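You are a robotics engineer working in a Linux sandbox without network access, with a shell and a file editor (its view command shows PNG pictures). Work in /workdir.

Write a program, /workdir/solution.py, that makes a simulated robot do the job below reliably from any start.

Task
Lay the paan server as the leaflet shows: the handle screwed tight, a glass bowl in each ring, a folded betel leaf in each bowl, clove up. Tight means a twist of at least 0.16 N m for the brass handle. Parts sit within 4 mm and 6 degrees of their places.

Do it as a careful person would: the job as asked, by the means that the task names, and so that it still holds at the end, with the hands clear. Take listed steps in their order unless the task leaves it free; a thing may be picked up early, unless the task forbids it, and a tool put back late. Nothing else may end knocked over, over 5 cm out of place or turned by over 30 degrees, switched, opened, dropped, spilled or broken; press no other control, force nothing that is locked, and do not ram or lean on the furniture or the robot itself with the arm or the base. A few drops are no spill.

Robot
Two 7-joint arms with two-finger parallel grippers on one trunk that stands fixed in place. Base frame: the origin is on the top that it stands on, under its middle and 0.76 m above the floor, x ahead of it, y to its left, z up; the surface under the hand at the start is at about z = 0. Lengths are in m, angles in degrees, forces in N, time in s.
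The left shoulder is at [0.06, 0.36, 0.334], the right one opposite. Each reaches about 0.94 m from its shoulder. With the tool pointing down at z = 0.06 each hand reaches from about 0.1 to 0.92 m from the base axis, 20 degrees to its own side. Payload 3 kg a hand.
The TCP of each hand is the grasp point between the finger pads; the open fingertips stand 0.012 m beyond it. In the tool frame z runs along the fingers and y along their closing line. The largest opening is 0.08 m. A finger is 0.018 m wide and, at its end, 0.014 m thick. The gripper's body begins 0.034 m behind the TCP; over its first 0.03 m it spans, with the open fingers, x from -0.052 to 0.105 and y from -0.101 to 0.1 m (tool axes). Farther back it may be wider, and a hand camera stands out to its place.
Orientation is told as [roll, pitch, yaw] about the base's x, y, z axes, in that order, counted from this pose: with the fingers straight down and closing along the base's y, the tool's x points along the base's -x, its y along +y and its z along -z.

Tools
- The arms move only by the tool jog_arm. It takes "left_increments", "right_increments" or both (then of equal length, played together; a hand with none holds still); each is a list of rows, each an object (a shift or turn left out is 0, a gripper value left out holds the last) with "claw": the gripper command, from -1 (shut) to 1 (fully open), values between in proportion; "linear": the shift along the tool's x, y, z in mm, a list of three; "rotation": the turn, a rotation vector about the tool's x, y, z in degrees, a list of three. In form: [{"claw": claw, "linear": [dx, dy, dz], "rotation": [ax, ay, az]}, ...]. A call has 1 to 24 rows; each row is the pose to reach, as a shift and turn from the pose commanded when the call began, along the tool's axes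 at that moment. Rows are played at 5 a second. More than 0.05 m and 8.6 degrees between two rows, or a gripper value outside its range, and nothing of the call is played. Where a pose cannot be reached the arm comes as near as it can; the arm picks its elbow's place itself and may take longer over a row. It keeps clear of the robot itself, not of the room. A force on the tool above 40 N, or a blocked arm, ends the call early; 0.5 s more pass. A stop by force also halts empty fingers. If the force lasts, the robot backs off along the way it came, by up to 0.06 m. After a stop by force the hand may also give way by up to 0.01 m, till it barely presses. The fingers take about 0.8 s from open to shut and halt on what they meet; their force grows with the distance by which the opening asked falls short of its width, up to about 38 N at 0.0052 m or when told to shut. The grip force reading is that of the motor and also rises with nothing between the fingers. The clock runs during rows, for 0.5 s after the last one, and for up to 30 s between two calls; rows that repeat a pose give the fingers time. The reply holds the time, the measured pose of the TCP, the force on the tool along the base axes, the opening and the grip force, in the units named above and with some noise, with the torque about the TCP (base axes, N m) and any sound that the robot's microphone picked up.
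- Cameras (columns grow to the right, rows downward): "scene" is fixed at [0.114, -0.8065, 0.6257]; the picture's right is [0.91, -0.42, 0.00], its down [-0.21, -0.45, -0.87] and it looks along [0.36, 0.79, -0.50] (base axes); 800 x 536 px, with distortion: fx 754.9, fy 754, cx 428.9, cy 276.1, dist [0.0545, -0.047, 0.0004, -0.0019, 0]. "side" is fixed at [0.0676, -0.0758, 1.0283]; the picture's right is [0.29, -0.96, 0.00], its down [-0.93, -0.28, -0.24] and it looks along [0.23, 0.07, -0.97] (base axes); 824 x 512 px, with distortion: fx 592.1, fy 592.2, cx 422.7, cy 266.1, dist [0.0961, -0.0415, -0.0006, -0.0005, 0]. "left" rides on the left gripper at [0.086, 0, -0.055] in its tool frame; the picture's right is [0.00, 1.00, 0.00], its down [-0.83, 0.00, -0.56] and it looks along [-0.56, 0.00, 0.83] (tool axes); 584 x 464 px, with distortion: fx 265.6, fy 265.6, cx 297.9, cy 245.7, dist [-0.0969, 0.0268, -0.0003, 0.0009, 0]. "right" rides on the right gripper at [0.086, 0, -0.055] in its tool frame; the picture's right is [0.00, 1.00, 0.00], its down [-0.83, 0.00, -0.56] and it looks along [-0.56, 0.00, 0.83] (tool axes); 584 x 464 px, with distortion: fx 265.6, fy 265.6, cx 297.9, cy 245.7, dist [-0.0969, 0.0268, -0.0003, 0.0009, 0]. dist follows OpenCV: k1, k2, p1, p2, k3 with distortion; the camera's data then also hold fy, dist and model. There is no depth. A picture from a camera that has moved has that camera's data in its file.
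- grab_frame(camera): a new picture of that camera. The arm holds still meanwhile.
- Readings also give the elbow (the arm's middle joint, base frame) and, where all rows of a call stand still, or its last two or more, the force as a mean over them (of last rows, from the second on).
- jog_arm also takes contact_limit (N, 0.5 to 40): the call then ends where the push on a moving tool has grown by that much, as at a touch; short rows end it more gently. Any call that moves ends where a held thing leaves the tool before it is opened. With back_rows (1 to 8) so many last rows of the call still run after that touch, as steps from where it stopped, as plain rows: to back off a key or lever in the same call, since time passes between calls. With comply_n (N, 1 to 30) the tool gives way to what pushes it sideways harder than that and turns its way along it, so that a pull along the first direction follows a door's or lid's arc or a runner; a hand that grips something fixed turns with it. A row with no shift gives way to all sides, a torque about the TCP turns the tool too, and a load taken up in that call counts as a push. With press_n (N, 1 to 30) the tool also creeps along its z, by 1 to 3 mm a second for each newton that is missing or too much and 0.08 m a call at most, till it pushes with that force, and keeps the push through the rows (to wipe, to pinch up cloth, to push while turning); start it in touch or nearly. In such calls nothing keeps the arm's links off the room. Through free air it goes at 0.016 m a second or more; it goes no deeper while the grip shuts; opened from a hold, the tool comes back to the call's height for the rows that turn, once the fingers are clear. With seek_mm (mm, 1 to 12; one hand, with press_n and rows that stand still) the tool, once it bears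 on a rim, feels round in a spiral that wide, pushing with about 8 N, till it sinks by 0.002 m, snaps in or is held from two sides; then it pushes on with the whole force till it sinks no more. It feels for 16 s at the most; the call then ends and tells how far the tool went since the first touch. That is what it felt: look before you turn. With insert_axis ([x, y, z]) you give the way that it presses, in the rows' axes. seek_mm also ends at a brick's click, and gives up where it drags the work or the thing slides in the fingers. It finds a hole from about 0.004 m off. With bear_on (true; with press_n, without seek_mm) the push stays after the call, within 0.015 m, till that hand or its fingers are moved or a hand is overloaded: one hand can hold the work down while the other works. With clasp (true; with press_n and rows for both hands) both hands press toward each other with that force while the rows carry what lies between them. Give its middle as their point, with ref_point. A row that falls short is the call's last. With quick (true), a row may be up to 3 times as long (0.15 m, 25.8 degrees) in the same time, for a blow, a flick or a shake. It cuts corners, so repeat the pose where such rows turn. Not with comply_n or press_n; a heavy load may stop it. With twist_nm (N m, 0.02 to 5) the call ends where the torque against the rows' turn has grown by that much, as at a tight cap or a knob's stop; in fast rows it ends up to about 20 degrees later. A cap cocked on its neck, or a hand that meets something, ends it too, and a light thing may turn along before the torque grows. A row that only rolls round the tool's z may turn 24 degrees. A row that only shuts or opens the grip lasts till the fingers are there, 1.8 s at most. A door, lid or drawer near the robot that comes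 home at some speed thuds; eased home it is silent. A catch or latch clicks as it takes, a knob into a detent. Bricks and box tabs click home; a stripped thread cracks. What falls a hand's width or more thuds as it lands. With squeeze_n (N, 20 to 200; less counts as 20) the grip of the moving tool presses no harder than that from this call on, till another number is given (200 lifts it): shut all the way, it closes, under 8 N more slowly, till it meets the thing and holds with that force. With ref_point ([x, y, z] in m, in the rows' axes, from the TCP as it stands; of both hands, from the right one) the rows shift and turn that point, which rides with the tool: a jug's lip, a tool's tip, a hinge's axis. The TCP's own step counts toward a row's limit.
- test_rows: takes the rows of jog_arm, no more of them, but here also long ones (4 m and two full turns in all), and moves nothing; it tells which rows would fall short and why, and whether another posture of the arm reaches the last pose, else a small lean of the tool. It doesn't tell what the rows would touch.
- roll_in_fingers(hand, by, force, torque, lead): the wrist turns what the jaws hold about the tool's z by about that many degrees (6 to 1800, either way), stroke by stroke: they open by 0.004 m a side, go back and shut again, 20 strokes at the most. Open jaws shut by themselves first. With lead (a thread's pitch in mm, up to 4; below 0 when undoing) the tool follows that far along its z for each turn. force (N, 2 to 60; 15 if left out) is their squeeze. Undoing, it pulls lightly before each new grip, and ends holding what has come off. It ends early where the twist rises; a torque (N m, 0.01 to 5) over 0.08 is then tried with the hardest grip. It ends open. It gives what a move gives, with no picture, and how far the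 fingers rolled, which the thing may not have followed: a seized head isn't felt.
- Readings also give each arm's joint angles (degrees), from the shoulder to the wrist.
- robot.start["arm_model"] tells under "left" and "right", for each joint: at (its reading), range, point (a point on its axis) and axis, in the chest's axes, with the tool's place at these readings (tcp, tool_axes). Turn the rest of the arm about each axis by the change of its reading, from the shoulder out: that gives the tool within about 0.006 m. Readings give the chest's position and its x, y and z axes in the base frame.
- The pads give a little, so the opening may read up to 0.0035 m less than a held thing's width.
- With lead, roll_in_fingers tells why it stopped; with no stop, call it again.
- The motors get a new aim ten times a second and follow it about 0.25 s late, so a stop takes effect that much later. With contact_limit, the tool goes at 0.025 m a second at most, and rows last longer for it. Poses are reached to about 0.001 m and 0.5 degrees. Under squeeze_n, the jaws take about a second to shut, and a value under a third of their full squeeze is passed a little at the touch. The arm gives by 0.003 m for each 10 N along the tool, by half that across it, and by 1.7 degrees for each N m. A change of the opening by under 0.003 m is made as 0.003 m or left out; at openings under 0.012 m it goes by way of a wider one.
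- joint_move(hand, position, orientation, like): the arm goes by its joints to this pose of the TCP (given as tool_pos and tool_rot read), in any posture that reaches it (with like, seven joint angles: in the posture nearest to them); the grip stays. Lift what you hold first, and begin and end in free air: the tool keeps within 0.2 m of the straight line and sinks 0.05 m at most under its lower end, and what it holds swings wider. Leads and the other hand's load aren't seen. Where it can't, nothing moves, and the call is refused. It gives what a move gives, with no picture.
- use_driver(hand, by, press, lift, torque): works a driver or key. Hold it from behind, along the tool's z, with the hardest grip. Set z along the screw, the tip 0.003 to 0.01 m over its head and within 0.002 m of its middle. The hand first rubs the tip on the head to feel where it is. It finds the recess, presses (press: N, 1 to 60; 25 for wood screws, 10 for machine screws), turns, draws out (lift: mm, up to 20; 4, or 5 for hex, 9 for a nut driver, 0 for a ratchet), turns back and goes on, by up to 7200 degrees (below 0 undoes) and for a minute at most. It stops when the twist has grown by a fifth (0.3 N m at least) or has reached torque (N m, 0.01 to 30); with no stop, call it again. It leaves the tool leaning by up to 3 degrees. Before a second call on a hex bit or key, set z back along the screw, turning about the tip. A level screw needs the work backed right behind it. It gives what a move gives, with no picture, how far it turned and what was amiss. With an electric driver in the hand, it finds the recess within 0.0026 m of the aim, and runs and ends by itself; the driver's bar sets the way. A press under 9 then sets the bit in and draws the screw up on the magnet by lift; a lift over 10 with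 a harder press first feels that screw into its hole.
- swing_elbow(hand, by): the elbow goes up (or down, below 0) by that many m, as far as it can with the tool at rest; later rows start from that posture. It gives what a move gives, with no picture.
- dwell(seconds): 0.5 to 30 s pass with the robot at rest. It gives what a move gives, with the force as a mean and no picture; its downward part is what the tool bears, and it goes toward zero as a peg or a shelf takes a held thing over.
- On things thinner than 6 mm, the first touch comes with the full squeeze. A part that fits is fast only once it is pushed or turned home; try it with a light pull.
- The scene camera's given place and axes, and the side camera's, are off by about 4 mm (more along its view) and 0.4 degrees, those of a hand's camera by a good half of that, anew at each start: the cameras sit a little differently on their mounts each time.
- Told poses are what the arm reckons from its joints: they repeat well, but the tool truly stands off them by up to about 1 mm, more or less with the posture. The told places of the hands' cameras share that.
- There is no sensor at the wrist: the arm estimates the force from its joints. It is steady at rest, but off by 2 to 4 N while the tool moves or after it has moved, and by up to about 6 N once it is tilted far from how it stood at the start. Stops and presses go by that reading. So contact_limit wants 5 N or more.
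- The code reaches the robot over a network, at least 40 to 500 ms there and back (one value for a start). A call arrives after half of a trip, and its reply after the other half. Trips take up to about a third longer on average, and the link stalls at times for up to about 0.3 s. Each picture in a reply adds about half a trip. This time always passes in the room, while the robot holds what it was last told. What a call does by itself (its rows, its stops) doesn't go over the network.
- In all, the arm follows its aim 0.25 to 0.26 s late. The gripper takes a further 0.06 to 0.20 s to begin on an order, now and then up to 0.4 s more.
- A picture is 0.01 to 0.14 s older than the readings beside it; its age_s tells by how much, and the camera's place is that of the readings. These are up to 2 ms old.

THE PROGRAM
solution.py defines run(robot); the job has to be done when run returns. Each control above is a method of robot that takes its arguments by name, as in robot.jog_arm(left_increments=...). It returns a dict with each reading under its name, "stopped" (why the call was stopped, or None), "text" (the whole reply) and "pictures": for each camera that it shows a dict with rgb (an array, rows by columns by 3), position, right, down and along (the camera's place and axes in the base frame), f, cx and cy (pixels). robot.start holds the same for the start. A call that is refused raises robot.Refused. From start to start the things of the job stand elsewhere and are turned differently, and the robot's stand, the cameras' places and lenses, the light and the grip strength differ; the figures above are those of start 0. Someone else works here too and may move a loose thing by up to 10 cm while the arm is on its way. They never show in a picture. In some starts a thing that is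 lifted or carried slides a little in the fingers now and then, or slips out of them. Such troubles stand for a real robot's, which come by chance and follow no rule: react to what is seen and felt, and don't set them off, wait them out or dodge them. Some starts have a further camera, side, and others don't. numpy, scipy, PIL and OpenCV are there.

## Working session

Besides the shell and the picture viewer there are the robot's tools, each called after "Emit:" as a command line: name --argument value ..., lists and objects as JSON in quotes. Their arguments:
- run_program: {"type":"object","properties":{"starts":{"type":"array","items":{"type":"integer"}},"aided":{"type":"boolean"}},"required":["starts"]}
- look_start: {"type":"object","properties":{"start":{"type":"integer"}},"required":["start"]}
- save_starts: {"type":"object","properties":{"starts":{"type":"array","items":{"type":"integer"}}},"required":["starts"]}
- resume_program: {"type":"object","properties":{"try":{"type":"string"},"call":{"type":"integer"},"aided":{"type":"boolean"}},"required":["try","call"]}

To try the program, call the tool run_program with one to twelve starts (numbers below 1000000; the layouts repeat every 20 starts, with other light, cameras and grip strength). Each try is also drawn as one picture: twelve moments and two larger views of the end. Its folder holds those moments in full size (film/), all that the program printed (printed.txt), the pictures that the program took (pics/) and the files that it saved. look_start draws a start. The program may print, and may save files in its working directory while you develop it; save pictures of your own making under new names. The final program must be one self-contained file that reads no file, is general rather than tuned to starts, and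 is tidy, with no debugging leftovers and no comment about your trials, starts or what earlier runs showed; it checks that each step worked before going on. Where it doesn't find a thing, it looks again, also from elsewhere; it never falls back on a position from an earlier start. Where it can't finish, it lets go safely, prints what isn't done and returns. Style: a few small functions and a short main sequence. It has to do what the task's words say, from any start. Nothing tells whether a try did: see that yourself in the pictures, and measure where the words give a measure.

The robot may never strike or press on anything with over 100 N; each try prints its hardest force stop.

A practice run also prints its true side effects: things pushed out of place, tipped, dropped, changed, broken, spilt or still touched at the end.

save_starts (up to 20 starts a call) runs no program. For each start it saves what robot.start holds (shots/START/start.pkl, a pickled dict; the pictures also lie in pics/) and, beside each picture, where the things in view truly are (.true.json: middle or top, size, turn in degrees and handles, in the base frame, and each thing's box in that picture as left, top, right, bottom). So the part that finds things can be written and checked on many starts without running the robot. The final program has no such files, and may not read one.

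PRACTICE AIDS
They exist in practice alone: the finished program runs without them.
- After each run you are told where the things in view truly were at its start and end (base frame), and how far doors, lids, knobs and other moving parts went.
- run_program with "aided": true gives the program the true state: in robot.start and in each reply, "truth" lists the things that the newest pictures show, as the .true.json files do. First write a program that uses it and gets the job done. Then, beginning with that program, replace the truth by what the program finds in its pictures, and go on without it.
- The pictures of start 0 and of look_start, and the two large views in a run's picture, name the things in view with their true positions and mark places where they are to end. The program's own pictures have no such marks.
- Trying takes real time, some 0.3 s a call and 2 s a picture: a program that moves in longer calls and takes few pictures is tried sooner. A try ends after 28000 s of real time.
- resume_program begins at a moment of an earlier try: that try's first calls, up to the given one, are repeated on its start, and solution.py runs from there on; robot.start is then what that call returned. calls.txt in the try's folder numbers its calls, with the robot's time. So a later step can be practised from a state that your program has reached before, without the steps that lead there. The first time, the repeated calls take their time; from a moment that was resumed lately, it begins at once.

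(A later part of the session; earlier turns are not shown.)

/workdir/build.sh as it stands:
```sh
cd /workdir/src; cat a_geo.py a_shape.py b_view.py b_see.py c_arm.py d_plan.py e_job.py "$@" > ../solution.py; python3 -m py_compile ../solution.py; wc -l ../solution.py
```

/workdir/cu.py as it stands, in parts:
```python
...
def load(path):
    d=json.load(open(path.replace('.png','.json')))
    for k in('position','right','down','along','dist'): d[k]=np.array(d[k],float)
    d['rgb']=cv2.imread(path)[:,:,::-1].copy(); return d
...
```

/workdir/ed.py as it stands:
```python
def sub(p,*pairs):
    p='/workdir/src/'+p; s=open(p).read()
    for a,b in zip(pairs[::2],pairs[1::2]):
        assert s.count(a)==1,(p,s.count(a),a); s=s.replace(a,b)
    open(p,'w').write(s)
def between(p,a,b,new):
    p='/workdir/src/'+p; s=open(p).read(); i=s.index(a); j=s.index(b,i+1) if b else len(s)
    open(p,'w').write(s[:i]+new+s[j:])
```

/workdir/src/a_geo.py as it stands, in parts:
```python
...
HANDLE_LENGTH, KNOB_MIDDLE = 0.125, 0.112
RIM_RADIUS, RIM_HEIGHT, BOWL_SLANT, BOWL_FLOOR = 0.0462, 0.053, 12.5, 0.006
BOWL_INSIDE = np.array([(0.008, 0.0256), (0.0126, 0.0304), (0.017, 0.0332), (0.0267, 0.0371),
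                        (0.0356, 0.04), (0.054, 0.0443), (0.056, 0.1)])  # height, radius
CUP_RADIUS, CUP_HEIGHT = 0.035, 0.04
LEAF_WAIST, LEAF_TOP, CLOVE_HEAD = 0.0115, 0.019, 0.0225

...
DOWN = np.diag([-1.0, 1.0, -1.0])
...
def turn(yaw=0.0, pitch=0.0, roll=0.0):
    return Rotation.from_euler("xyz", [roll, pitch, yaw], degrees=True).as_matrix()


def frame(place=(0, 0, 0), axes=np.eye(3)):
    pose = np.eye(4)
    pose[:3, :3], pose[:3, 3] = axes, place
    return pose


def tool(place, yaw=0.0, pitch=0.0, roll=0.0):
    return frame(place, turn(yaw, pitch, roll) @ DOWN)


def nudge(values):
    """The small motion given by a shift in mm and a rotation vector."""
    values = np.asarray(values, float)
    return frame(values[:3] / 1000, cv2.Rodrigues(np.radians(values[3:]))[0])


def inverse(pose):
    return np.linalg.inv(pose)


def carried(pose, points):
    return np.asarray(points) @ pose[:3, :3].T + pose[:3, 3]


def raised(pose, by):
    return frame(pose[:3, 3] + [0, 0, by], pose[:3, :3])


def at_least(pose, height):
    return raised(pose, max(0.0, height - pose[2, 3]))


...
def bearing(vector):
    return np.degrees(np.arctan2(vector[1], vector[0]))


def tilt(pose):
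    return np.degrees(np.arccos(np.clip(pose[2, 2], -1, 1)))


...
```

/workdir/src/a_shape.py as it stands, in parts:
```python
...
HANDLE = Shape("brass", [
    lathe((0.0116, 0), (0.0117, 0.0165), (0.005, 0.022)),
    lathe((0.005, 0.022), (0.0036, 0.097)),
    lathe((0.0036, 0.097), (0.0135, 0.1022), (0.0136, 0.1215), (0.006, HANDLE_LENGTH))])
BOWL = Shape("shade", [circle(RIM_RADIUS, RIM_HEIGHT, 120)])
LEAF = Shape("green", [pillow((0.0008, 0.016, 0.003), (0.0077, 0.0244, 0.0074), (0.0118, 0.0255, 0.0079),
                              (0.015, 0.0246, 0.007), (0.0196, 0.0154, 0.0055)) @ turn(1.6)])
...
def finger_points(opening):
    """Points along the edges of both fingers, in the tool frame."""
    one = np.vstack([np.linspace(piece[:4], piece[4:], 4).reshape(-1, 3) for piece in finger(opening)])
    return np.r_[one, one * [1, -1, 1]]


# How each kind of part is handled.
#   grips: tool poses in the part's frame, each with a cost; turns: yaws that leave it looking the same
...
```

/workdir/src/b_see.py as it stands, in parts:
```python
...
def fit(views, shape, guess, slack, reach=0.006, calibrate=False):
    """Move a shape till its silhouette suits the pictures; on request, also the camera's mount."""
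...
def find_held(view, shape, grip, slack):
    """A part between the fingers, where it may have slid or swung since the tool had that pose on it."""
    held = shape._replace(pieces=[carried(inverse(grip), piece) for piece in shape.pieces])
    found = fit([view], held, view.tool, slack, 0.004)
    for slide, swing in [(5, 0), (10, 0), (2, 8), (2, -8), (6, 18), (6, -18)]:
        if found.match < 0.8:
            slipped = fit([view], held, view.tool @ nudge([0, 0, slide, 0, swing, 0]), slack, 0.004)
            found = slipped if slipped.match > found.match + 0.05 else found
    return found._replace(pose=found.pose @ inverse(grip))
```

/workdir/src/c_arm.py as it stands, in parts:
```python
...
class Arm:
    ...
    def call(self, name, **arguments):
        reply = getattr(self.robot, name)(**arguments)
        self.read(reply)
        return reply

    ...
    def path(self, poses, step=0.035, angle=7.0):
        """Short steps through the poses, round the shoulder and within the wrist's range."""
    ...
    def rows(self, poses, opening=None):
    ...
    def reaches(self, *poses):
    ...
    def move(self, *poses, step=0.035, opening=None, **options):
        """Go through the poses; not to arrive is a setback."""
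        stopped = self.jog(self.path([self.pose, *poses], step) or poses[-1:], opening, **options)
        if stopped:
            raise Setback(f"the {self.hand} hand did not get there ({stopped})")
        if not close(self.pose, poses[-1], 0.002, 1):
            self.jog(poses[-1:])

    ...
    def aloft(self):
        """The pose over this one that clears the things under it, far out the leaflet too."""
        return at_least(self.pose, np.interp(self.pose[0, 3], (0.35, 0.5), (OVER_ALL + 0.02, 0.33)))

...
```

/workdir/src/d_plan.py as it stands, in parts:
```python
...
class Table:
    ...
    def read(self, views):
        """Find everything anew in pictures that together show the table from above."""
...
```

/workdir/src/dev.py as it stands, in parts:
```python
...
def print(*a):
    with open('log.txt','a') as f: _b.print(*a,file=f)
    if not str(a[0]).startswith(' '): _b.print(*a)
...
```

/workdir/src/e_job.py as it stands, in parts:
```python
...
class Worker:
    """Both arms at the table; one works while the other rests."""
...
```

```bash
cd /workdir && cut -c1-230 runs/014_start22/printed.txt | head -40; grep -n "0.0048\|0.0045\|0.0042\|0.0038 " runs/013_start22/log.txt runs/016_start32/log.txt | cut -c1-200; for r in 26 30 32 33; do grep -m1 -B3 lay_leaf runs/016_start$r/log.txt | cut -c1-100; grep seat_bowls runs/016_start$r/log.txt | head -1| cut -c1-80; done
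```

```text
0 pinch [(0.005, 0.0058, 0.0, 0.0058, 0.0), (0.005, 0.0054, 0.0, 0.0054, 0.1), (0.0046, 0.0037, 37.3, 0.0044, 2.4)] moved err [ 0.6 -0.1] dyaw 1 0
   drop A (0.034, 19.9) (0.0388, 0.5) 0.0425 False h 24.0 held [ 0.5  0.  21.5] 0 land [0.5 0. ] yaw 0 tilt 0 bowl [ 0. -2.] 0
1 pinch [(0.005, 0.0051, 0.3, 0.0051, 0.3), (0.005, 0.0048, 1.8, 0.0048, 1.6)] moved err [0.6 0.9] dyaw 1 0
   drop B (0.0388, 1.0) (0.0388, 0.6) 0.0425 False h 24.5 held [-0.5  0.  25.5] 1 land [2.5 1. ] yaw 0 tilt 1 bowl [ 0. -2.] 0
2 pinch [(0.005, 0.0051, 0.2, 0.0051, 0.6), (0.005, 0.0048, 1.6, 0.0048, 1.1)] moved err [-1.5  0. ] dyaw 0 0
   drop C (0.0384, 1.1) (0.0384, 1.1) 0.0418 False h 14.5 held [-0.5  3.  14.5] 0 land [-0.5  2. ] yaw 0 tilt 0 bowl [ 0. -2.] 0
3 pinch [(0.005, 0.0051, 0.2, 0.0051, 0.6), (0.005, 0.0048, 1.9, 0.0048, 2.1)] moved err [-0.4  0.9] dyaw 1 0
   drop D (0.0371, 1.7) (0.0371, 1.5) 0.0469 False h 22.0 held [-0.4 -0.1 22.5] 1 land [-0.6 -0.8] yaw -3 tilt 0 bowl [ 1. -3.] 0
4 pinch [(0.005, 0.0048, 2.0, 0.0048, 2.0)] moved err [0.5 0.1] dyaw 1 0
   drop A (0.0384, 1.2) (0.0384, 0.7) 0.0418 False h 17.0 held [ 0.5  0.  18.5] 0 land [1.3 2. ] yaw 18 tilt 3 bowl [ 3. -3.] 4
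5 pinch [(0.005, 0.0048, 0.7, 0.0048, 1.2)] moved err [ 0.4 -0.1] dyaw 2 0
   drop B (0.0371, 1.6) (0.0371, 1.7) 0.0428 False h 22.0 held [ 0.5  1.  22.5] 0 land [-0.5  1.1] yaw -1 tilt 1 bowl [ 3. -3.] 3
6 pinch [(0.005, 0.0048, 2.8, 0.0048, 2.4)] moved err [ 0.5 -1. ] dyaw 1 0
   drop C (0.0371, 1.8) (0.0371, 1.4) 0.0422 False h 14.5 held [-0.5  2.  15.5] 0 land [-0.5  2. ] yaw 0 tilt 0 bowl [ 1. -2.] 0
7 pinch [(0.005, 0.0048, 1.8, 0.0048, 1.6)] moved err [ 0.5 -1. ] dyaw 0 0
   drop D (0.0388, 1.4) (0.0388, 0.2) 0.0462 False h 21.5 held [ 0.5  1.  21.5] 0 land [0.5 0. ] yaw 0 tilt 0 bowl [ 1. -3.] 0
8 pinch [(0.005, 0.0051, 0.2, 0.0051, 0.2), (0.005, 0.0048, 1.7, 0.0048, 1.0), (0.0046, 0.0054, 0.0, 0.0054, 0.2), (0.0046, 0.0051, 0.2, 0.0051, 0.5), (0.0042, 0.0048, 2.3, 0.0048, 1.7)] moved err [ 0.6 -0.2] dyaw 3 0
   drop A (0.0384, 2.0) (0.0384, 0.1) 0.0425 False h 17.0 held [-94.3 -56.3  -0.5] 0 land [-94.3 -56.3] yaw 5 tilt 0 bowl [ 1. -2.] 0
Traceback (most recent call last):
  File "solution.py", line 1069, in run
    arm.move(raised(pick,0.02),pick,step=0.012,opening=0.014)
    ~~~~~~~~^^^^^^^^^^^^^^^^^^^^^^^^^^^^^^^^^^^^^^^^^^^^^^^^^
  File "solution.py", line 604, in move
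    raise Setback(f"the {self.hand} hand did not get there ({stopped})")
<run_path>.Setback: the left hand did not get there (stopped in row 6 (left hand): the force on the tool passed its limit at 68 N (the readings are from after the stop); the commanded pose is now the measured one)
runs/016_start32/log.txt:32: grip 80 r 0.0 -> 0.0042 27.2 [0.3855 0.2192 0.051 ] [13.3, -0.6, 44.8] [0.2, 1.6, 3.8]
runs/016_start32/log.txt:36:   stop 87 stopped in row 11 (right hand): the force on the t rows 11 from [0.4068, 0.0175, 0.0958] [-0.2, 0.4, 0.1] to [0.4073, 0.0175, 0.0612] [0.6, 0.4, 0.3] 0.0042 26.7
runs/016_start32/log.txt:42: grip 97 r 0.0 -> 0.0042 27.5 [0.4309 0.2389 0.0519] [-12.8, -0.7, 105.2] [2.5, 0.4, 3.0]
runs/016_start32/log.txt:46:   stop 104 stopped in row 11 (right hand): the force on the t rows 11 from [0.2517, 0.0858, 0.0947] [0.5, 1.1, -0.7] to [0.2512, 0.0871, 0.0595] [1.4, 0.0, 1.7] 0.0042 27.
runs/016_start32/log.txt:88: grip 206 l 0.0048 -> 0.0056 0.0 [0.3841 0.0517 0.0537] [-1.7, -1.6, -37.7] [-0.3, -0.2, -1.0]
runs/016_start32/log.txt:90: grip 209 l 0.0045 -> 0.0048 1.8 [0.3841 0.0517 0.0537] [-1.7, -1.6, -37.7] [0.0, 0.3, -1.0]
runs/016_start32/log.txt:91:   stop 212 stopped in row 1 (left hand): the force on the too rows 1 from [0.3838, 0.0536, 0.0594] [-11.8, 4.9, 21.4] to [0.3842, 0.0544, 0.0609] [-1.2, 1.6, 2.7] 0.0048 2
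runs/016_start32/log.txt:157: grip 278 r 0.0048 -> 0.0053 0.1 [0.4041 0.0855 0.0524] [2.3, -3.9, -175.8] [0.7, 0.8, 0.8]
runs/016_start32/log.txt:162: grip 281 r 0.0045 -> 0.0048 0.4 [0.4039 0.0852 0.0523] [2.2, -4.2, -175.8] [1.4, 1.0, 3.6]
runs/016_start32/log.txt:167: grip 284 r 0.0042 -> 0.0045 2.3 [0.404  0.0852 0.0523] [2.2, -4.2, -175.8] [1.8, 0.5, 2.6]
   test: left hand would fall short: row 10 (row 10: the arm would meet the other arm; short by 0.02
   test: left hand would fall short: row 9, 10 (row 9: the arm would meet the other arm; short by 0.
   test: left hand would fall short: row 9, 10 (row 9: the arm would meet the other arm; short by 0.
 fit 124 lay_leaf l 1 m0.95 leaf [ 153 -241   13] t39.0 err [1.3 3.7 6.3] T32 y2.4
 fit 112 seat_bowls r 2 m0.93 bowl [262 -50  16] t0.0 err [-0.9  0.3  0.4] T0
 fit 154 seat_bowls r 2 m0.99 bowl [271 100  16] t0.0 err [-1.7 -0.   0.1] T0
 fit 154 seat_bowls r 2 m0.90 bowl [271 209  16] t0.0 err [-1.   0.8 -0.1] T0
 fit 154 seat_bowls r 2 m0.95 bowl [369 156  17] t0.0 err [-1.5  0.5 -0.3] T2
 fit 162 lay_leaf r 2 m0.97 leaf [191  -4   6] t35.1 err [-0.3  0.4  0. ] T34 y-0.5
 fit 154 seat_bowls r 2 m0.99 bowl [271 100  16] t0.0 err [-1.7 -0.   0.1] T0
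 fit 113 seat_bowls r 2 m0.89 bowl [289 109  16] t0.0 err [ 0.3 -0.2 -0.5] T0
 fit 113 seat_bowls r 2 m1.00 bowl [290  -3  16] t0.0 err [ 0.2 -0.  -0.3] T0
 fit 113 seat_bowls r 2 m0.96 bowl [386  53  16] t0.0 err [ 0.5 -0.1  0.1] T0
 fit 125 lay_leaf l 2 m0.96 leaf [ 192 -139    5] t32.9 err [ 2.3  0.4 -0.5] T31 y0.9
 fit 113 seat_bowls r 2 m0.89 bowl [289 109  16] t0.0 err [ 0.3 -0.2 -0.5] T0
   test: left hand would fall short: row 9, 10 (row 9: the arm would meet the other arm; short by 0.
   test: left hand would fall short: row 9 (row 9: the arm would meet the other arm; short by 0.007 
   test: left hand would fall short: row 9, 10 (row 9: the arm would meet the other arm; short by 0.
 fit 122 lay_leaf l 1 m0.97 leaf [ 139 -240   11] t24.6 err [0.9 2.1 5.7] T24 y1.3
 fit 112 seat_bowls r 2 m0.95 bowl [221 -48  17] t0.0 err [-1.2  0.6  0.5] T0grep: runs/013_start22/log.txt: No such file or directory
```

```bash
cd /workdir && grep -h check_server runs/016*/log.txt runs/015*/log.txt runs/013*/log.txt | awk '{$1="";$3="";$7="";print}' | sed 's/t0.0 //; s/T0//' | paste - - | cut -c1-150 | head -40; ls runs | tail -12; sed -n 105,120p runs/016_start26/calls.txt | cut -c1-100
```

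```text
 44  r 1 m0.84  [294 4 0] err [-1.3 -0.1 0. ] 	 54  r 1 m0.82  [293 4 0] err [-0.9 -0.4 0. ] 
 68  r 1 m0.48  [292 4 0] err [-1.9 0.3 0. ] 	 85  r 1 m0.38  [294 3 0] err [ 0.3 -0.6 0. ] 
 102  r 1 m0.41  [294 2 0] err [-0.2 -1.6 0. ] 	 112  r 2 m0.57  [293 4 0] err [-0.8 -0.5 0. ] 
 141  r 2 m0.57  [293 4 0] err [-0.8 -0.3 0. ] 	 171  r 2 m0.58  [293 4 0] err [-0.9 0. 0. ] 
 215  r 2 m0.60  [293 4 0] err [-0.9 0. 0. ] 	 244  l 1 m0.44  [294 4 0] err [-0.5 -0.2 0. ] 
 269  l 1 m0.51  [294 4 0] err [-0.2 -0.3 0. ] 	 296  r 2 m0.59  [293 4 0] err [-1. -0.4 0. ] 
 323  r 2 m0.60  [293 4 0] err [-1.1 -0.2 0. ] 	 349  r 2 m0.58  [293 4 0] err [-1. -0.3 0. ] 
 376  r 2 m0.59  [293 4 0] err [-0.7 -0.2 0. ] 	 403  r 2 m0.57  [293 4 0] err [-0.9 -0.3 0. ] 
 429  r 2 m0.57  [293 4 0] err [-0.9 -0.2 0. ] 	 43  r 1 m0.86  [304 156 0] err [-1.5 0.6 0. ] 
 53  r 1 m0.86  [303 156 0] err [-1.5 0.6 0. ] 	 107  r 1 m0.30  [303 155 0] err [-1.7 0.2 0. ] 
 125  r 1 m0.53  [304 155 0] err [-0.7 -0.3 0. ] 	 144  r 1 m0.50  [304 154 0] err [-0.9 -0.9 0. ] 
 154  r 2 m0.60  [303 156 0] err [-1.5 0.6 0. ] 	 178  l 2 m0.59  [304 155 0] err [-0.5 -0. 0. ] 
 191  l 1 m0.45  [304 156 0] err [-0.6 0.5 0. ] 	 201  l 2 m0.57  [305 155 0] err [-0.4 0.1 0. ] 
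 226  r 2 m0.60  [304 155 0] err [-1.2 0.5 0. ] 	 275  l 2 m0.57  [305 155 0] err [-0.3 -0. 0. ] 
 301  r 1 m0.38  [304 155 0] err [-0.7 -0.3 0. ] 	 326  r 1 m0.38  [304 155 0] err [-0.8 0. 0. ] 
 350  r 1 m0.53  [304 154 0] err [-0.7 -1. 0. ] 	 362  r 2 m0.57  [304 155 0] err [-0.8 0.4 0. ] 
 370  r 2 m0.52  [304 155 0] err [-1. 0. 0.] 	 387  l 2 m0.55  [305 155 0] err [-0.4 0.1 0. ] 
 403  r 2 m0.60  [304 155 0] err [-1.4 0.5 0. ] 	 411  r 2 m0.56  [305 155 0] err [-0.3 0.1 0. ] 
 430  r 2 m0.57  [304 155 0] err [-0.7 0.3 0. ] 	 438  r 2 m0.54  [304 155 0] err [-1.2 0.3 0. ] 
 456  l 2 m0.56  [304 155 0] err [-0.5 0.1 0. ] 	 464  l 2 m0.58  [305 155 0] err [ 0.1 -0.2 0. ] 
 475  r 2 m0.53  [304 155 0] err [-1. 0.3 0. ] 	 493  l 2 m0.54  [304 155 0] err [-0.5 0. 0. ] 
 508  r 2 m0.60  [304 155 0] err [-1.3 0.5 0. ] 	 516  r 2 m0.57  [304 155 0] err [-0.6 0.4 0. ] 
 524  r 2 m0.53  [304 155 0] err [-1.1 0.3 0. ] 	 45  r 1 m0.93  [320 54 0] err [0.5 0.1 0. ] 
 55  r 1 m0.92  [321 54 0] err [0.9 0. 0. ] 	 69  r 1 m0.44  [320 53 0] err [ 0.2 -0.6 0. ] 
 86  r 1 m0.58  [320 53 0] err [ 0.1 -0.8 0. ] 	 103  r 1 m0.49  [321 53 0] err [ 1.1 -1. 0. ] 
 113  r 2 m0.67  [321 54 0] err [0.7 0.2 0. ] 	 140  l 1 m0.61  [321 56 0] err [1.4 1.5 0. ] 
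 164  l 1 m0.39  [323 55 0] err [2.7 1.4 0. ] 	 188  l 1 m0.42  [321 54 0] err [1.4 0. 0. ] 
 199  l 2 m0.53  [322 55 0] err [1.8 0.9 0. ] 	 223  l 2 m0.24  [343 62 0] err [-12.4 -64.5 0. ] 
 240  r 2 m0.79  [355 126 0] err [0.2 0.2 0. ] 	 253  r 1 m0.35  [356 125 0] err [ 1.1 -0.8 0. ] 
 263  r 2 m0.75  [355 126 0] err [ 0.5 -0.2 0. ] 	 271  r 2 m0.54  [356 125 0] err [ 1. -0.8 0. ] 
 300  r 2 m0.30  [372 117 0] err [-52.6 -42.2 0. ] 	 330  r 2 m0.70  [425 160 0] err [-0. 0.6 0. ] 
 345  l 2 m0.63  [426 160 0] err [1.1 1.1 0. ] 	 361  r 2 m0.72  [425 160 0] err [-0.1 0.8 0. ] 
 377  l 2 m0.64  [426 160 0] err [1.3 1. 0. ] 	 393  r 2 m0.71  [425 159 0] err [-0. 0.4 0. ] 
 408  l 2 m0.64  [426 160 0] err [1.2 1. 0. ] 	 424  r 2 m0.70  [425 160 0] err [0.1 0.5 0. ] 
 43  r 1 m0.84  [254 5 0] err [-0.8 0.5 0. ] 	 53  r 1 m0.83  [254 6 0] err [-1. 0.5 0. ] 
 67  r 1 m0.69  [255 5 0] err [ 0. -0.2 0. ] 	 85  r 1 m0.41  [255 5 0] err [-0. 0.3 0. ] 
 102  r 1 m0.47  [254 6 0] err [-1.3 0.7 0. ] 	 112  r 2 m0.61  [254 5 0] err [-0.6 0.3 0. ] 
 172  r 2 m0.62  [255 5 0] err [-0.3 0. 0. ] 	 220  r 2 m0.63  [255 5 0] err [-0.2 0. 0. ] 
 247  r 1 m0.26  [253 6 0] err [-1.6 1.2 0. ] 	 276  r 1 m0.68  [255 4 0] err [-0.1 -0.6 0. ] 
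 321  r 2 m0.62  [255 5 0] err [-0.3 -0.1 0. ] 	
010_start21
011_start21
011_start22
012_start22
013_start22
014_start22
015_start33
015_start41
016_start26
016_start30
016_start32
016_start33
105 279.5 s jog_arm
106 279.6 s grab_frame
107 279.9 s test_rows
108 284.7 s jog_arm
109 284.8 s grab_frame
110 285.1 s test_rows
111 289.3 s jog_arm
112 289.4 s grab_frame
113 295.6 s jog_arm
114 298.4 s joint_move
115 298.6 s test_rows
116 298.8 s test_rows
117 299.0 s test_rows
118 299.2 s test_rows
119 299.4 s test_rows
120 304.9 s jog_armgrep: runs/015*/log.txt: No such file or directory
grep: runs/013*/log.txt: No such file or directory
```

```bash
cd /workdir && cp -r src src_v1 && python3 - <<'EOF'
from ed import *
# ---- shapes and kinds
between('a_shape.py','# How each kind of part is handled.',None,'''def clove_grip(yaw, lean):
    """A pinch on the clove's head. Fingers that lean take it near their corner, which keeps them off the leaf."""
    sine, cosine = np.sin(np.radians(lean)), np.cos(np.radians(lean))
    aside = np.sign(lean) * 0.009 - (0.0044 - 0.0033 * cosine) / sine if lean else 0.0
    grip = tool([0, 0, CLOVE_HEAD], yaw, lean) @ frame([aside, 0, -0.0087])
    back = 0.55 * lean * (abs(lean) > 15)  # a bowl has no room for all the lean; the leaf settles by itself
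    settle = frame([0, 0, 0.0003 * abs(back)], turn(yaw, -back) @ turn(-yaw))
    return Grip(grip, abs(lean) / 10, settle)


# How each kind of part is handled.
#   grips: tool poses in the part's frame, each with a cost and with the part's pose, from its place, when let go
#   turns: yaws that leave it looking the same; openings: to go round it, to hold it and to let it go
#   lift: its height over its place for a last look
#   play: how far it may move in the fingers, in mm along and degrees about the tool's axes
#   posts: upright cylinders about points of its axis that enclose it (height, radius, half length)
Grip = namedtuple("Grip", "pose cost settle", defaults=(0.0, np.eye(4)))
Kind = namedtuple("Kind", "name shape grips turns openings lift play posts")
HANDLES = Kind("handle", HANDLE,
               [Grip(tool([0, 0, KNOB_MIDDLE], 0, pitch), abs(pitch) / 10)
                for pitch in (0, -20, 20, -50, -65, 50, 65)],
               range(0, 360, 20), (0.05, 0.0, 0.045), 0.025, (2, 0.7, 6, 1, 4, 1),
               [(0.008, 0.012, 0.008), (0.112, 0.014, 0.013)] + [(h / 100, 0.006, 0.006) for h in range(2, 10)])
BOWLS = Kind("bowl", BOWL,
             [Grip(tool([0, -0.0435 * side, 0.043], 0, 0, BOWL_SLANT * side)) for side in (1, -1)],
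             range(0, 360, 15), (0.03, 0.0, 0.024), 0.035, (0.7, 0.4, 6, 1, 1.3, 0.7),
             [(0.008, 0.037, 0.008), (0.035, 0.048, 0.019)])
LEAVES = Kind("leaf", LEAF,
              [clove_grip(yaw, lean) for yaw in range(0, 120, 15)
               for lean in (0, 12, -12, 25, -25, 35, -35, 45, -45, 55, -55)],
              (0, 120, 240), (0.013, 0.0046, 0.013), 0.058, (1.5, 0.3, 1, 1, 3, 3), [(0.012, 0.025, 0.012)])
LEAF_PLACE = frame([0, 0, BOWL_FLOOR], turn(30))  # from a ring's seat, turned as in the leaflet
OVER_ALL = 0.18  # a height at which the empty hand clears the handle
LIFT = 0.03  # how far a part is raised before it is carried
HOVER = 0.047  # the hand's height over a grip for a last look
''')
between('a_geo.py','BOWL_INSIDE =','CUP_RADIUS, CUP','')
sub('a_geo.py','LEAF_WAIST, LEAF_TOP, CLOVE_HEAD = 0.0115, 0.019, 0.0225','LEAF_TOP, CLOVE_HEAD = 0.019, 0.0225')
s=open('src/a_geo.py').read().rstrip()+'\n';open('src/a_geo.py','w').write(s)
between('b_see.py','    for slide, swing in [(5, 0)','    return found._replace(pose','''    for slide, swing in [(0.8, 0), (1.7, 0), (0.3, 2), (0.3, -2), (1, 4.5), (1, -4.5)]:
        if found.match < 0.8:
            guess = view.tool @ nudge(np.multiply([0, 0, slide, 0, swing, 0], slack))
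            slipped = fit([view], held, guess, slack, 0.004)
            found = slipped if slipped.match > found.match + 0.08 else found
''')
EOF
cat > src/x2.py <<'EOF'

def run(robot):
    np.set_printoptions(suppress=True,precision=3)
    w=Worker(robot); L,R=w.arms
    for a in (R,L):
        a.rest=tool([0.5,0.62*a.side,0.37],20*a.side)
        a.move(a.aloft(),a.rest,step=0.045); print(a.hand,a.joints)
    def scan():
        for P in ([0.145,-0.265,0.035],[0.135,-0.25,0.035],[0.12,-0.16,0.035],[0.2,-0.33,0.035]):
            b=bearing(np.subtract(P,R.shoulder))
            for dy in (0,30,-30):
                o=''
                for lean in (-24,-12,0,6,12,20):
                    Q=tool(P,b-180+dy,-lean)
                    o+=' %d:%d%d'%(lean,L.reaches(tool([.35,0,.3],-100),at_least(Q,0.2),Q),L.reaches(tool([.35,0,.3],-100),frame([.06,.08,.06])@Q,raised(Q,.04),Q))
                print(P,dy,o,Q[:3,2])
    scan()
    for a in (R,L):
        r=a.call("joint_move",hand=a.hand,position=a.rest[:3,3].tolist(),orientation=[0,0,20*a.side],like=[47,0,-78,120,0,60,-10]); print(a.joints,r['clock'],r['stopped'],r[a.hand+'_elbow'])
    a=L;r=a.call("joint_move",hand=a.hand,position=a.rest[:3,3].tolist(),orientation=[0,0,20*a.side],like=[-31,0,0,120,0,60,-10]); print(a.joints,r['clock'],r['stopped'],r[a.hand+'_elbow'])
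    scan()
EOF
cat build.sh; sh build.sh x2.py; python3 -c "
from off import *
for l in (0,12,25,-25,45,55):
    g=clove_grip(30,l); print(l,carried(inverse(g.pose),[0,0,CLOVE_HEAD])*1000,carried(g.pose,finger_points(0.005))[:,2].min()*1000,180-tilt(g.settle@g.pose),tilt(g.settle),carried(g.settle,LEAF.pieces[0])[:,2].min()*1000)"
```

```text
cd /workdir/src; cat a_geo.py a_shape.py b_view.py b_see.py c_arm.py d_plan.py e_job.py "$@" > ../solution.py; python3 -m py_compile ../solution.py; wc -l ../solution.py
1200 ../solution.py
0 [0.  0.  8.7] 19.2 0.0 0.0 0.8
12 [-3.36 -0.    8.7 ] 18.099999999999998 12.000000000000028 0.0 0.8
25 [-5.67  0.    8.7 ] 18.099999999999998 11.249999999999943 13.749999999999975 1.4722303554056468
-25 [ 5.67 -0.    8.7 ] 18.099999999999998 11.249999999999943 13.749999999999975 1.5585058904035138
45 [-6.08  0.    8.7 ] 18.099999999999998 20.25 24.75000000000002 2.110191337646509
55 [-5.94  0.    8.7 ] 18.099999999999994 24.74999999999997 30.249999999999996 2.496533880267643
```

Emit:
run_program --starts '[26]' --aided true

```text
start 26: the program ran to its end; ended at 42 s after 293 calls; force stops 0; side effects: none; picture: runs/017_start26/film.png
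truly, at the start (base frame, m): paan server middle [0.295, 0.004, 0.016], turned -89.0 degrees; glass serving bowl middle [0.187, 0.2, 0.035], turned -90.0 degrees; folded betel leaf middle [0.152, -0.255, 0.015], turned -40.0 degrees; glass serving bowl middle [0.305, 0.2, 0.035], turned -50.0 degrees; folded betel leaf middle [0.27, -0.198, 0.02], turned 86.0 degrees; glass serving bowl middle [0.423, 0.2, 0.035], turned -10.0 degrees; folded betel leaf middle [0.351, -0.215, 0.02], turned -28.0 degrees; brass handle middle [0.42, -0.188, 0.071], turned -90.0 degrees; leaflet middle [0.593, -0.03, 0.133], turned -90.0 degrees; lid middle [0.55, -0.43, 0.093], turned -102.0 degrees; lid middle [0.51, -0.6, 0.059], turned -12.0 degrees; steel cup of cardamom pods middle [0.365, -0.385, 0.02], turned -90.0 degrees; honey jar middle [0.55, -0.43, 0.048], turned -102.0 degrees; food box middle [0.51, -0.6, 0.03], turned -12.0 degrees; side plate middle [0.26, -0.585, 0.01], turned -90.0 degrees; steel cup of rock sugar middle [0.42, -0.305, 0.02], turned -90.0 degrees
truly, at the end (base frame, m): paan server middle [0.295, 0.004, 0.016], turned -89.0 degrees; glass serving bowl middle [0.187, 0.2, 0.035], turned -90.0 degrees; folded betel leaf middle [0.152, -0.255, 0.015], turned -40.0 degrees; glass serving bowl middle [0.305, 0.2, 0.035], turned -50.0 degrees; folded betel leaf middle [0.27, -0.198, 0.02], turned 86.0 degrees; glass serving bowl middle [0.423, 0.2, 0.035], turned -10.0 degrees; folded betel leaf middle [0.351, -0.215, 0.02], turned -28.0 degrees; brass handle middle [0.42, -0.188, 0.071], turned -90.0 degrees; lid middle [0.51, -0.6, 0.059], turned -12.0 degrees; lid middle [0.55, -0.43, 0.093], turned -102.0 degrees; food box middle [0.51, -0.6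, 0.03], turned -12.0 degrees; honey jar middle [0.55, -0.43, 0.048], turned -102.0 degrees; steel tumbler middle [0.565, 0.365, 0.049], turned -90.0 degrees; side plate middle [0.26, -0.585, 0.01], turned -90.0 degrees; fresh betel leaf middle [0.349, 0.444, 0.005], its own corners [[0.291, 0.461, 0.004], [0.306, 0.402, 0.006], [0.362, 0.412, 0.005], [0.345, 0.479, 0.004]], 100% lying open; napkin middle [0.26, 0.635, 0.002], its own corners [[0.183, 0.703, 0.001], [0.182, 0.697, 0.002], [0.187, 0.698, 0.003], [0.189, 0.7, 0.004]], 27% lying open
right [-28.6, -7.7, -1.9, 121.6, -0.2, 66.4, -10.5]
left [-6.8, -8.4, -22.7, 121.6, -3.3, 66.2, -8.1]
[0.145, -0.265, 0.035] 0  -24:00 -12:00 0:00 6:00 12:00 20:00 [-0.228 -0.255 -0.94 ]
[0.145, -0.265, 0.035] 30  -24:00 -12:00 0:00 6:00 12:00 20:00 [-0.07  -0.335 -0.94 ]
[0.145, -0.265, 0.035] -30  -24:00 -12:00 0:00 6:00 12:00 20:00 [-0.325 -0.107 -0.94 ]
[0.135, -0.25, 0.035] 0  -24:00 -12:00 0:00 6:00 12:00 20:00 [-0.192 -0.283 -0.94 ]
[0.135, -0.25, 0.035] 30  -24:00 -12:00 0:00 6:00 12:00 20:00 [-0.025 -0.341 -0.94 ]
[0.135, -0.25, 0.035] -30  -24:00 -12:00 0:00 6:00 12:00 20:00 [-0.308 -0.149 -0.94 ]
[0.12, -0.16, 0.035] 0  -24:00 -12:00 0:11 6:11 12:11 20:11 [-0.098 -0.328 -0.94 ]
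[0.12, -0.16, 0.035] 30  -24:00 -12:00 0:11 6:11 12:11 20:11 [ 0.079 -0.333 -0.94 ]
[0.12, -0.16, 0.035] -30  -24:00 -12:00 0:11 6:11 12:11 20:11 [-0.249 -0.235 -0.94 ]
[0.2, -0.33, 0.035] 0  -24:00 -12:00 0:00 6:00 12:00 20:00 [-0.334 -0.072 -0.94 ]
[0.2, -0.33, 0.035] 30  -24:00 -12:00 0:00 6:00 12:00 20:11 [-0.254 -0.229 -0.94 ]
[0.2, -0.33, 0.035] -30  -24:00 -12:00 0:00 6:00 12:00 20:00 [-0.325  0.105 -0.94 ]
[33.1, -16.3, -58.9, 121.7, -15.3, 67.5, 1.2] 23.1 None [0.058, -0.4451, 0.6491]
[33.2, -16.3, -59.1, 121.6, -15.1, 67.5, 1.1] 25.7 None [0.058, 0.4461, 0.649]
[-32.1, -7.9, 1.5, 122.1, 0.1, 65.8, -10.6] 28.4 None [0.094, 0.3781, 0.6582]
[0.145, -0.265, 0.035] 0  -24:00 -12:00 0:00 6:00 12:00 20:00 [-0.228 -0.255 -0.94 ]
[0.145, -0.265, 0.035] 30  -24:00 -12:00 0:00 6:00 12:00 20:00 [-0.07  -0.335 -0.94 ]
[0.145, -0.265, 0.035] -30  -24:00 -12:00 0:00 6:00 12:00 20:00 [-0.325 -0.107 -0.94 ]
[0.135, -0.25, 0.035] 0  -24:00 -12:00 0:00 6:00 12:00 20:00 [-0.192 -0.283 -0.94 ]
[0.135, -0.25, 0.035] 30  -24:00 -12:00 0:00 6:00 12:00 20:00 [-0.025 -0.341 -0.94 ]
[0.135, -0.25, 0.035] -30  -24:00 -12:00 0:00 6:00 12:00 20:00 [-0.308 -0.149 -0.94 ]
[0.12, -0.16, 0.035] 0  -24:00 -12:11 0:11 6:11 12:11 20:11 [-0.098 -0.328 -0.94 ]
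[0.12, -0.16, 0.035] 30  -24:11 -12:11 0:11 6:11 12:11 20:11 [ 0.079 -0.333 -0.94 ]
[0.12, -0.16, 0.035] -30  -24:00 -12:11 0:11 6:11 12:11 20:11 [-0.249 -0.235 -0.94 ]
[0.2, -0.33, 0.035] 0  -24:00 -12:00 0:00 6:00 12:00 20:00 [-0.334 -0.072 -0.94 ]
[0.2, -0.33, 0.035] 30  -24:00 -12:00 0:00 6:00 12:00 20:11 [-0.254 -0.229 -0.94 ]
[0.2, -0.33, 0.035] -30  -24:00 -12:00 0:00 6:00 12:00 20:00 [-0.325  0.105 -0.94 ]
```

```bash
cd /workdir && cat > src/x2.py <<'EOF'

def run(robot):
    import re,pickle
    np.set_printoptions(suppress=True,precision=3)
    w=Worker(robot); L,R=w.arms; out=[]
    def jm(a,like): a.call("joint_move",hand=a.hand,position=a.rest[:3,3].tolist(),orientation=[0,0,20*a.side],like=like)
    for a in (R,L):
        a.rest=tool([0.5,0.62*a.side,0.37],20*a.side)
        a.move(a.aloft(),a.rest,step=0.045); jm(a,[-31,0,0,120,0,60,-10])
    def scan(a,tag,leans,dys,dirs):
        for P in ([0.145,-0.265,0.035],):
            b=bearing(np.subtract(P,R.shoulder))
            for d in dirs:
              for dy in dys:
                for lean in leans:
                    Q=frame(P,turn(b+d,lean)@turn(dy-180)@DOWN)
                    first=frame([.35,-0.15,.25],Q[:3,:3])
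                    steps=a.path([a.pose,first,Q@frame([0,0,-0.06]),Q],0.15,45)
                    out.append((tag,d,dy,lean,len(steps),robot.test_rows(**a.rows(steps))['text']))
    scan(L,'plain',(0,15,30,45),(0,90,180,-90),(0,))
    scan(R,'right',(30,45,60),(0,180),(0,-40,40))
    jm(R,[47,0,-78,120,0,60,-10])
    scan(L,'tuck',(0,10,20,30,45),(0,45,-45,90,180,-90),(0,-30,30))
    pickle.dump(out,open('scan.pkl','wb'))
EOF
sh build.sh x2.py
```

```text
1203 ../solution.py
```

Emit:
run_program --starts '[26]' --aided true

```text
start 26: the program ran to its end; ended at 24 s after 129 calls; force stops 0; side effects: none; picture: runs/018_start26/film.png
truly, at the start (base frame, m): paan server middle [0.295, 0.004, 0.016], turned -89.0 degrees; glass serving bowl middle [0.187, 0.2, 0.035], turned -90.0 degrees; folded betel leaf middle [0.152, -0.255, 0.015], turned -40.0 degrees; glass serving bowl middle [0.305, 0.2, 0.035], turned -50.0 degrees; folded betel leaf middle [0.27, -0.198, 0.02], turned 86.0 degrees; glass serving bowl middle [0.423, 0.2, 0.035], turned -10.0 degrees; folded betel leaf middle [0.351, -0.215, 0.02], turned -28.0 degrees; brass handle middle [0.42, -0.188, 0.071], turned -90.0 degrees; leaflet middle [0.593, -0.03, 0.133], turned -90.0 degrees; lid middle [0.55, -0.43, 0.093], turned -102.0 degrees; lid middle [0.51, -0.6, 0.059], turned -12.0 degrees; steel cup of cardamom pods middle [0.365, -0.385, 0.02], turned -90.0 degrees; honey jar middle [0.55, -0.43, 0.048], turned -102.0 degrees; food box middle [0.51, -0.6, 0.03], turned -12.0 degrees; side plate middle [0.26, -0.585, 0.01], turned -90.0 degrees; steel cup of rock sugar middle [0.42, -0.305, 0.02], turned -90.0 degrees
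truly, at the end (base frame, m): paan server middle [0.295, 0.004, 0.016], turned -89.0 degrees; glass serving bowl middle [0.187, 0.2, 0.035], turned -90.0 degrees; folded betel leaf middle [0.152, -0.255, 0.015], turned -40.0 degrees; glass serving bowl middle [0.305, 0.2, 0.035], turned -50.0 degrees; folded betel leaf middle [0.27, -0.198, 0.02], turned 86.0 degrees; glass serving bowl middle [0.423, 0.2, 0.035], turned -10.0 degrees; folded betel leaf middle [0.351, -0.215, 0.02], turned -28.0 degrees; brass handle middle [0.42, -0.188, 0.071], turned -90.0 degrees; lid middle [0.51, -0.6, 0.059], turned -12.0 degrees; lid middle [0.55, -0.43, 0.093], turned -102.0 degrees; food box middle [0.51, -0.6, 0.03], turned -12.0 degrees; honey jar middle [0.55, -0.43, 0.048], turned -102.0 degrees; steel tumbler middle [0.565, 0.365, 0.049], turned -90.0 degrees; side plate middle [0.26, -0.585, 0.01], turned -90.0 degrees; fresh betel leaf middle [0.349, 0.444, 0.005], its own corners [[0.291, 0.461, 0.004], [0.306, 0.402, 0.006], [0.362, 0.412, 0.005], [0.345, 0.479, 0.004]], 100% lying open; napkin middle [0.26, 0.635, 0.002], its own corners [[0.183, 0.703, 0.001], [0.182, 0.697, 0.002], [0.187, 0.698, 0.003], [0.189, 0.7, 0.004]], 27% lying open
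```

```bash
cd /workdir && cat > t15.py <<'EOF'
import pickle,re,glob,itertools
o=pickle.load(open(sorted(glob.glob('runs/*/scan.pkl'))[-1],'rb'))
print(o[1][-1]);print(o[20][-1]);print(o[36][-1])
for k,g in itertools.groupby(o,key=lambda x:x[:3]):
    s=str(k)
    for *_,lean,n,t in g:
        m=re.search(r'short: row ([\d, ]+) \(row \d+: (.*?); short by ([\d.]+) m',t)
        s+=' | %d '%lean+('ok' if 'short' not in t else '%s %s %s%s'%(''.join(str(n-int(r)) for r in m[1].split(',')),m[2].split()[-1],m[3][2:],'*' if 'another posture' in t else '') if m else '?')
    print(s)
EOF
python3 t15.py
```

```text
left hand would fall short: row 10 (row 10: the arm would meet the robot's body; short by 0.055 m and 0.0 degrees; no clear posture reaches the last pose from here; it does with the tool turned by [-11.0, 10.0, 0.0] degrees about the base axes)
right hand would fall short: row 8 (row 8: the arm would meet the robot's body; short by 0.014 m and 0.0 degrees; no clear posture reaches the last pose from here; it does with the tool turned by [-13.0, 2.0, 7.0] degrees about the base axes)
left hand would fall short: row 10 (row 10: the arm would meet the robot's body; short by 0.026 m and 0.0 degrees; no clear posture reaches the last pose from here; it does with the tool turned by [-15.0, 0.0, 4.0] degrees about the base axes)
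('plain', 0, 0) | 0 10 arm 076 | 15 0 body 055 | 30 ok | 45 ok
('plain', 0, 90) | 0 10 arm 076 | 15 10 body 023 | 30 0 body 057 | 45 0 body 032
('plain', 0, 180) | 0 10 arm 119 | 15 10 arm 014 | 30 0 body 035 | 45 0 body 012
('plain', 0, -90) | 0 43210 body 024 | 15 43210 shoulder) 02 | 30 43210 shoulder) 019 | 45 43210 shoulder) 019
('right', 0, 0) | 30 43210 shoulder) 004* | 45 43210 shoulder) 002* | 60 3210 body 014*
('right', 0, 180) | 30 0 body 034 | 45 0 body 014 | 60 ok
('right', -40, 0) | 30 3210 body 011 | 45 3210 body 009 | 60 3210 shoulder) 002
('right', -40, 180) | 30 0 shoulder) 047 | 45 0 body 024 | 60 0 body 02
('right', 40, 0) | 30 76543210 shoulder) 005 | 45 76543210 shoulder) 01 | 60 76543210 shoulder) 011
('right', 40, 180) | 30 0 shoulder) 052 | 45 0 body 025 | 60 0 body 021
('tuck', 0, 0) | 0 10 body 028 | 10 10 body 012 | 20 0 body 026 | 30 ok | 45 ok
('tuck', 0, 45) | 0 10 body 048 | 10 10 body 026 | 20 0 body 061 | 30 0 body 032 | 45 0 body 016
('tuck', 0, -45) | 0 3210 body 034 | 10 3210 body 033 | 20 3210 body 033 | 30 3210 shoulder) 031 | 45 3210 shoulder) 03
('tuck', 0, 90) | 0 10 arm 052 | 10 10 body 035 | 20 10 body 014 | 30 0 body 057 | 45 0 body 032
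('tuck', 0, 180) | 0 10 arm 06 | 10 10 arm 03 | 20 0 arm 054 | 30 0 body 035 | 45 0 body 012
('tuck', 0, -90) | 0 43210 body 024 | 10 43210 body 022 | 20 43210 shoulder) 02 | 30 43210 shoulder) 019 | 45 43210 shoulder) 019
('tuck', -30, 0) | 0 3210 body 039 | 10 3210 body 04 | 20 3210 body 04 | 30 3210 shoulder) 036 | 45 3210 shoulder) 036
('tuck', -30, 45) | 0 10 body 028 | 10 10 body 014 | 20 0 body 041 | 30 0 body 008 | 45 ok
('tuck', -30, -45) | 0 43210 body 029 | 10 43210 shoulder) 026 | 20 43210 shoulder) 026 | 30 43210 shoulder) 026 | 45 43210 shoulder) 025
('tuck', -30, 90) | 0 10 body 049 | 10 10 body 032 | 20 10 body 014 | 30 0 body 06 | 45 0 body 034
('tuck', -30, 180) | 0 10 arm 046 | 10 10 arm 02 | 20 0 body 044 | 30 0 body 035 | 45 0 body 016
('tuck', -30, -90) | 0 543210 shoulder) 022 | 10 543210 shoulder) 022 | 20 543210 shoulder) 021 | 30 543210 shoulder) 02 | 45 543210 shoulder) 013
('tuck', 30, 0) | 0 10 body 028 | 10 10 body 013 | 20 0 body 042 | 30 0 body 014 | 45 0 body 011
('tuck', 30, 45) | 0 10 arm 052 | 10 10 body 038 | 20 10 body 022 | 30 10 body 007 | 45 0 body 041
('tuck', 30, -45) | 0 10 body 028 | 10 10 body 015 | 20 0 body 046 | 30 0 body 01 | 45 ok
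('tuck', 30, 90) | 0 10 body 048 | 10 10 body 028 | 20 10 body 013 | 30 0 body 06 | 45 0 body 034
('tuck', 30, 180) | 0 543210 shoulder) 013 | 10 543210 shoulder) 013 | 20 6543210 shoulder) 018 | 30 6543210 shoulder) 017 | 45 6543210 shoulder) 016
('tuck', 30, -90) | 0 43210 body 033 | 10 43210 body 032 | 20 43210 shoulder) 03 | 30 43210 shoulder) 029 | 45 43210 shoulder) 027
```

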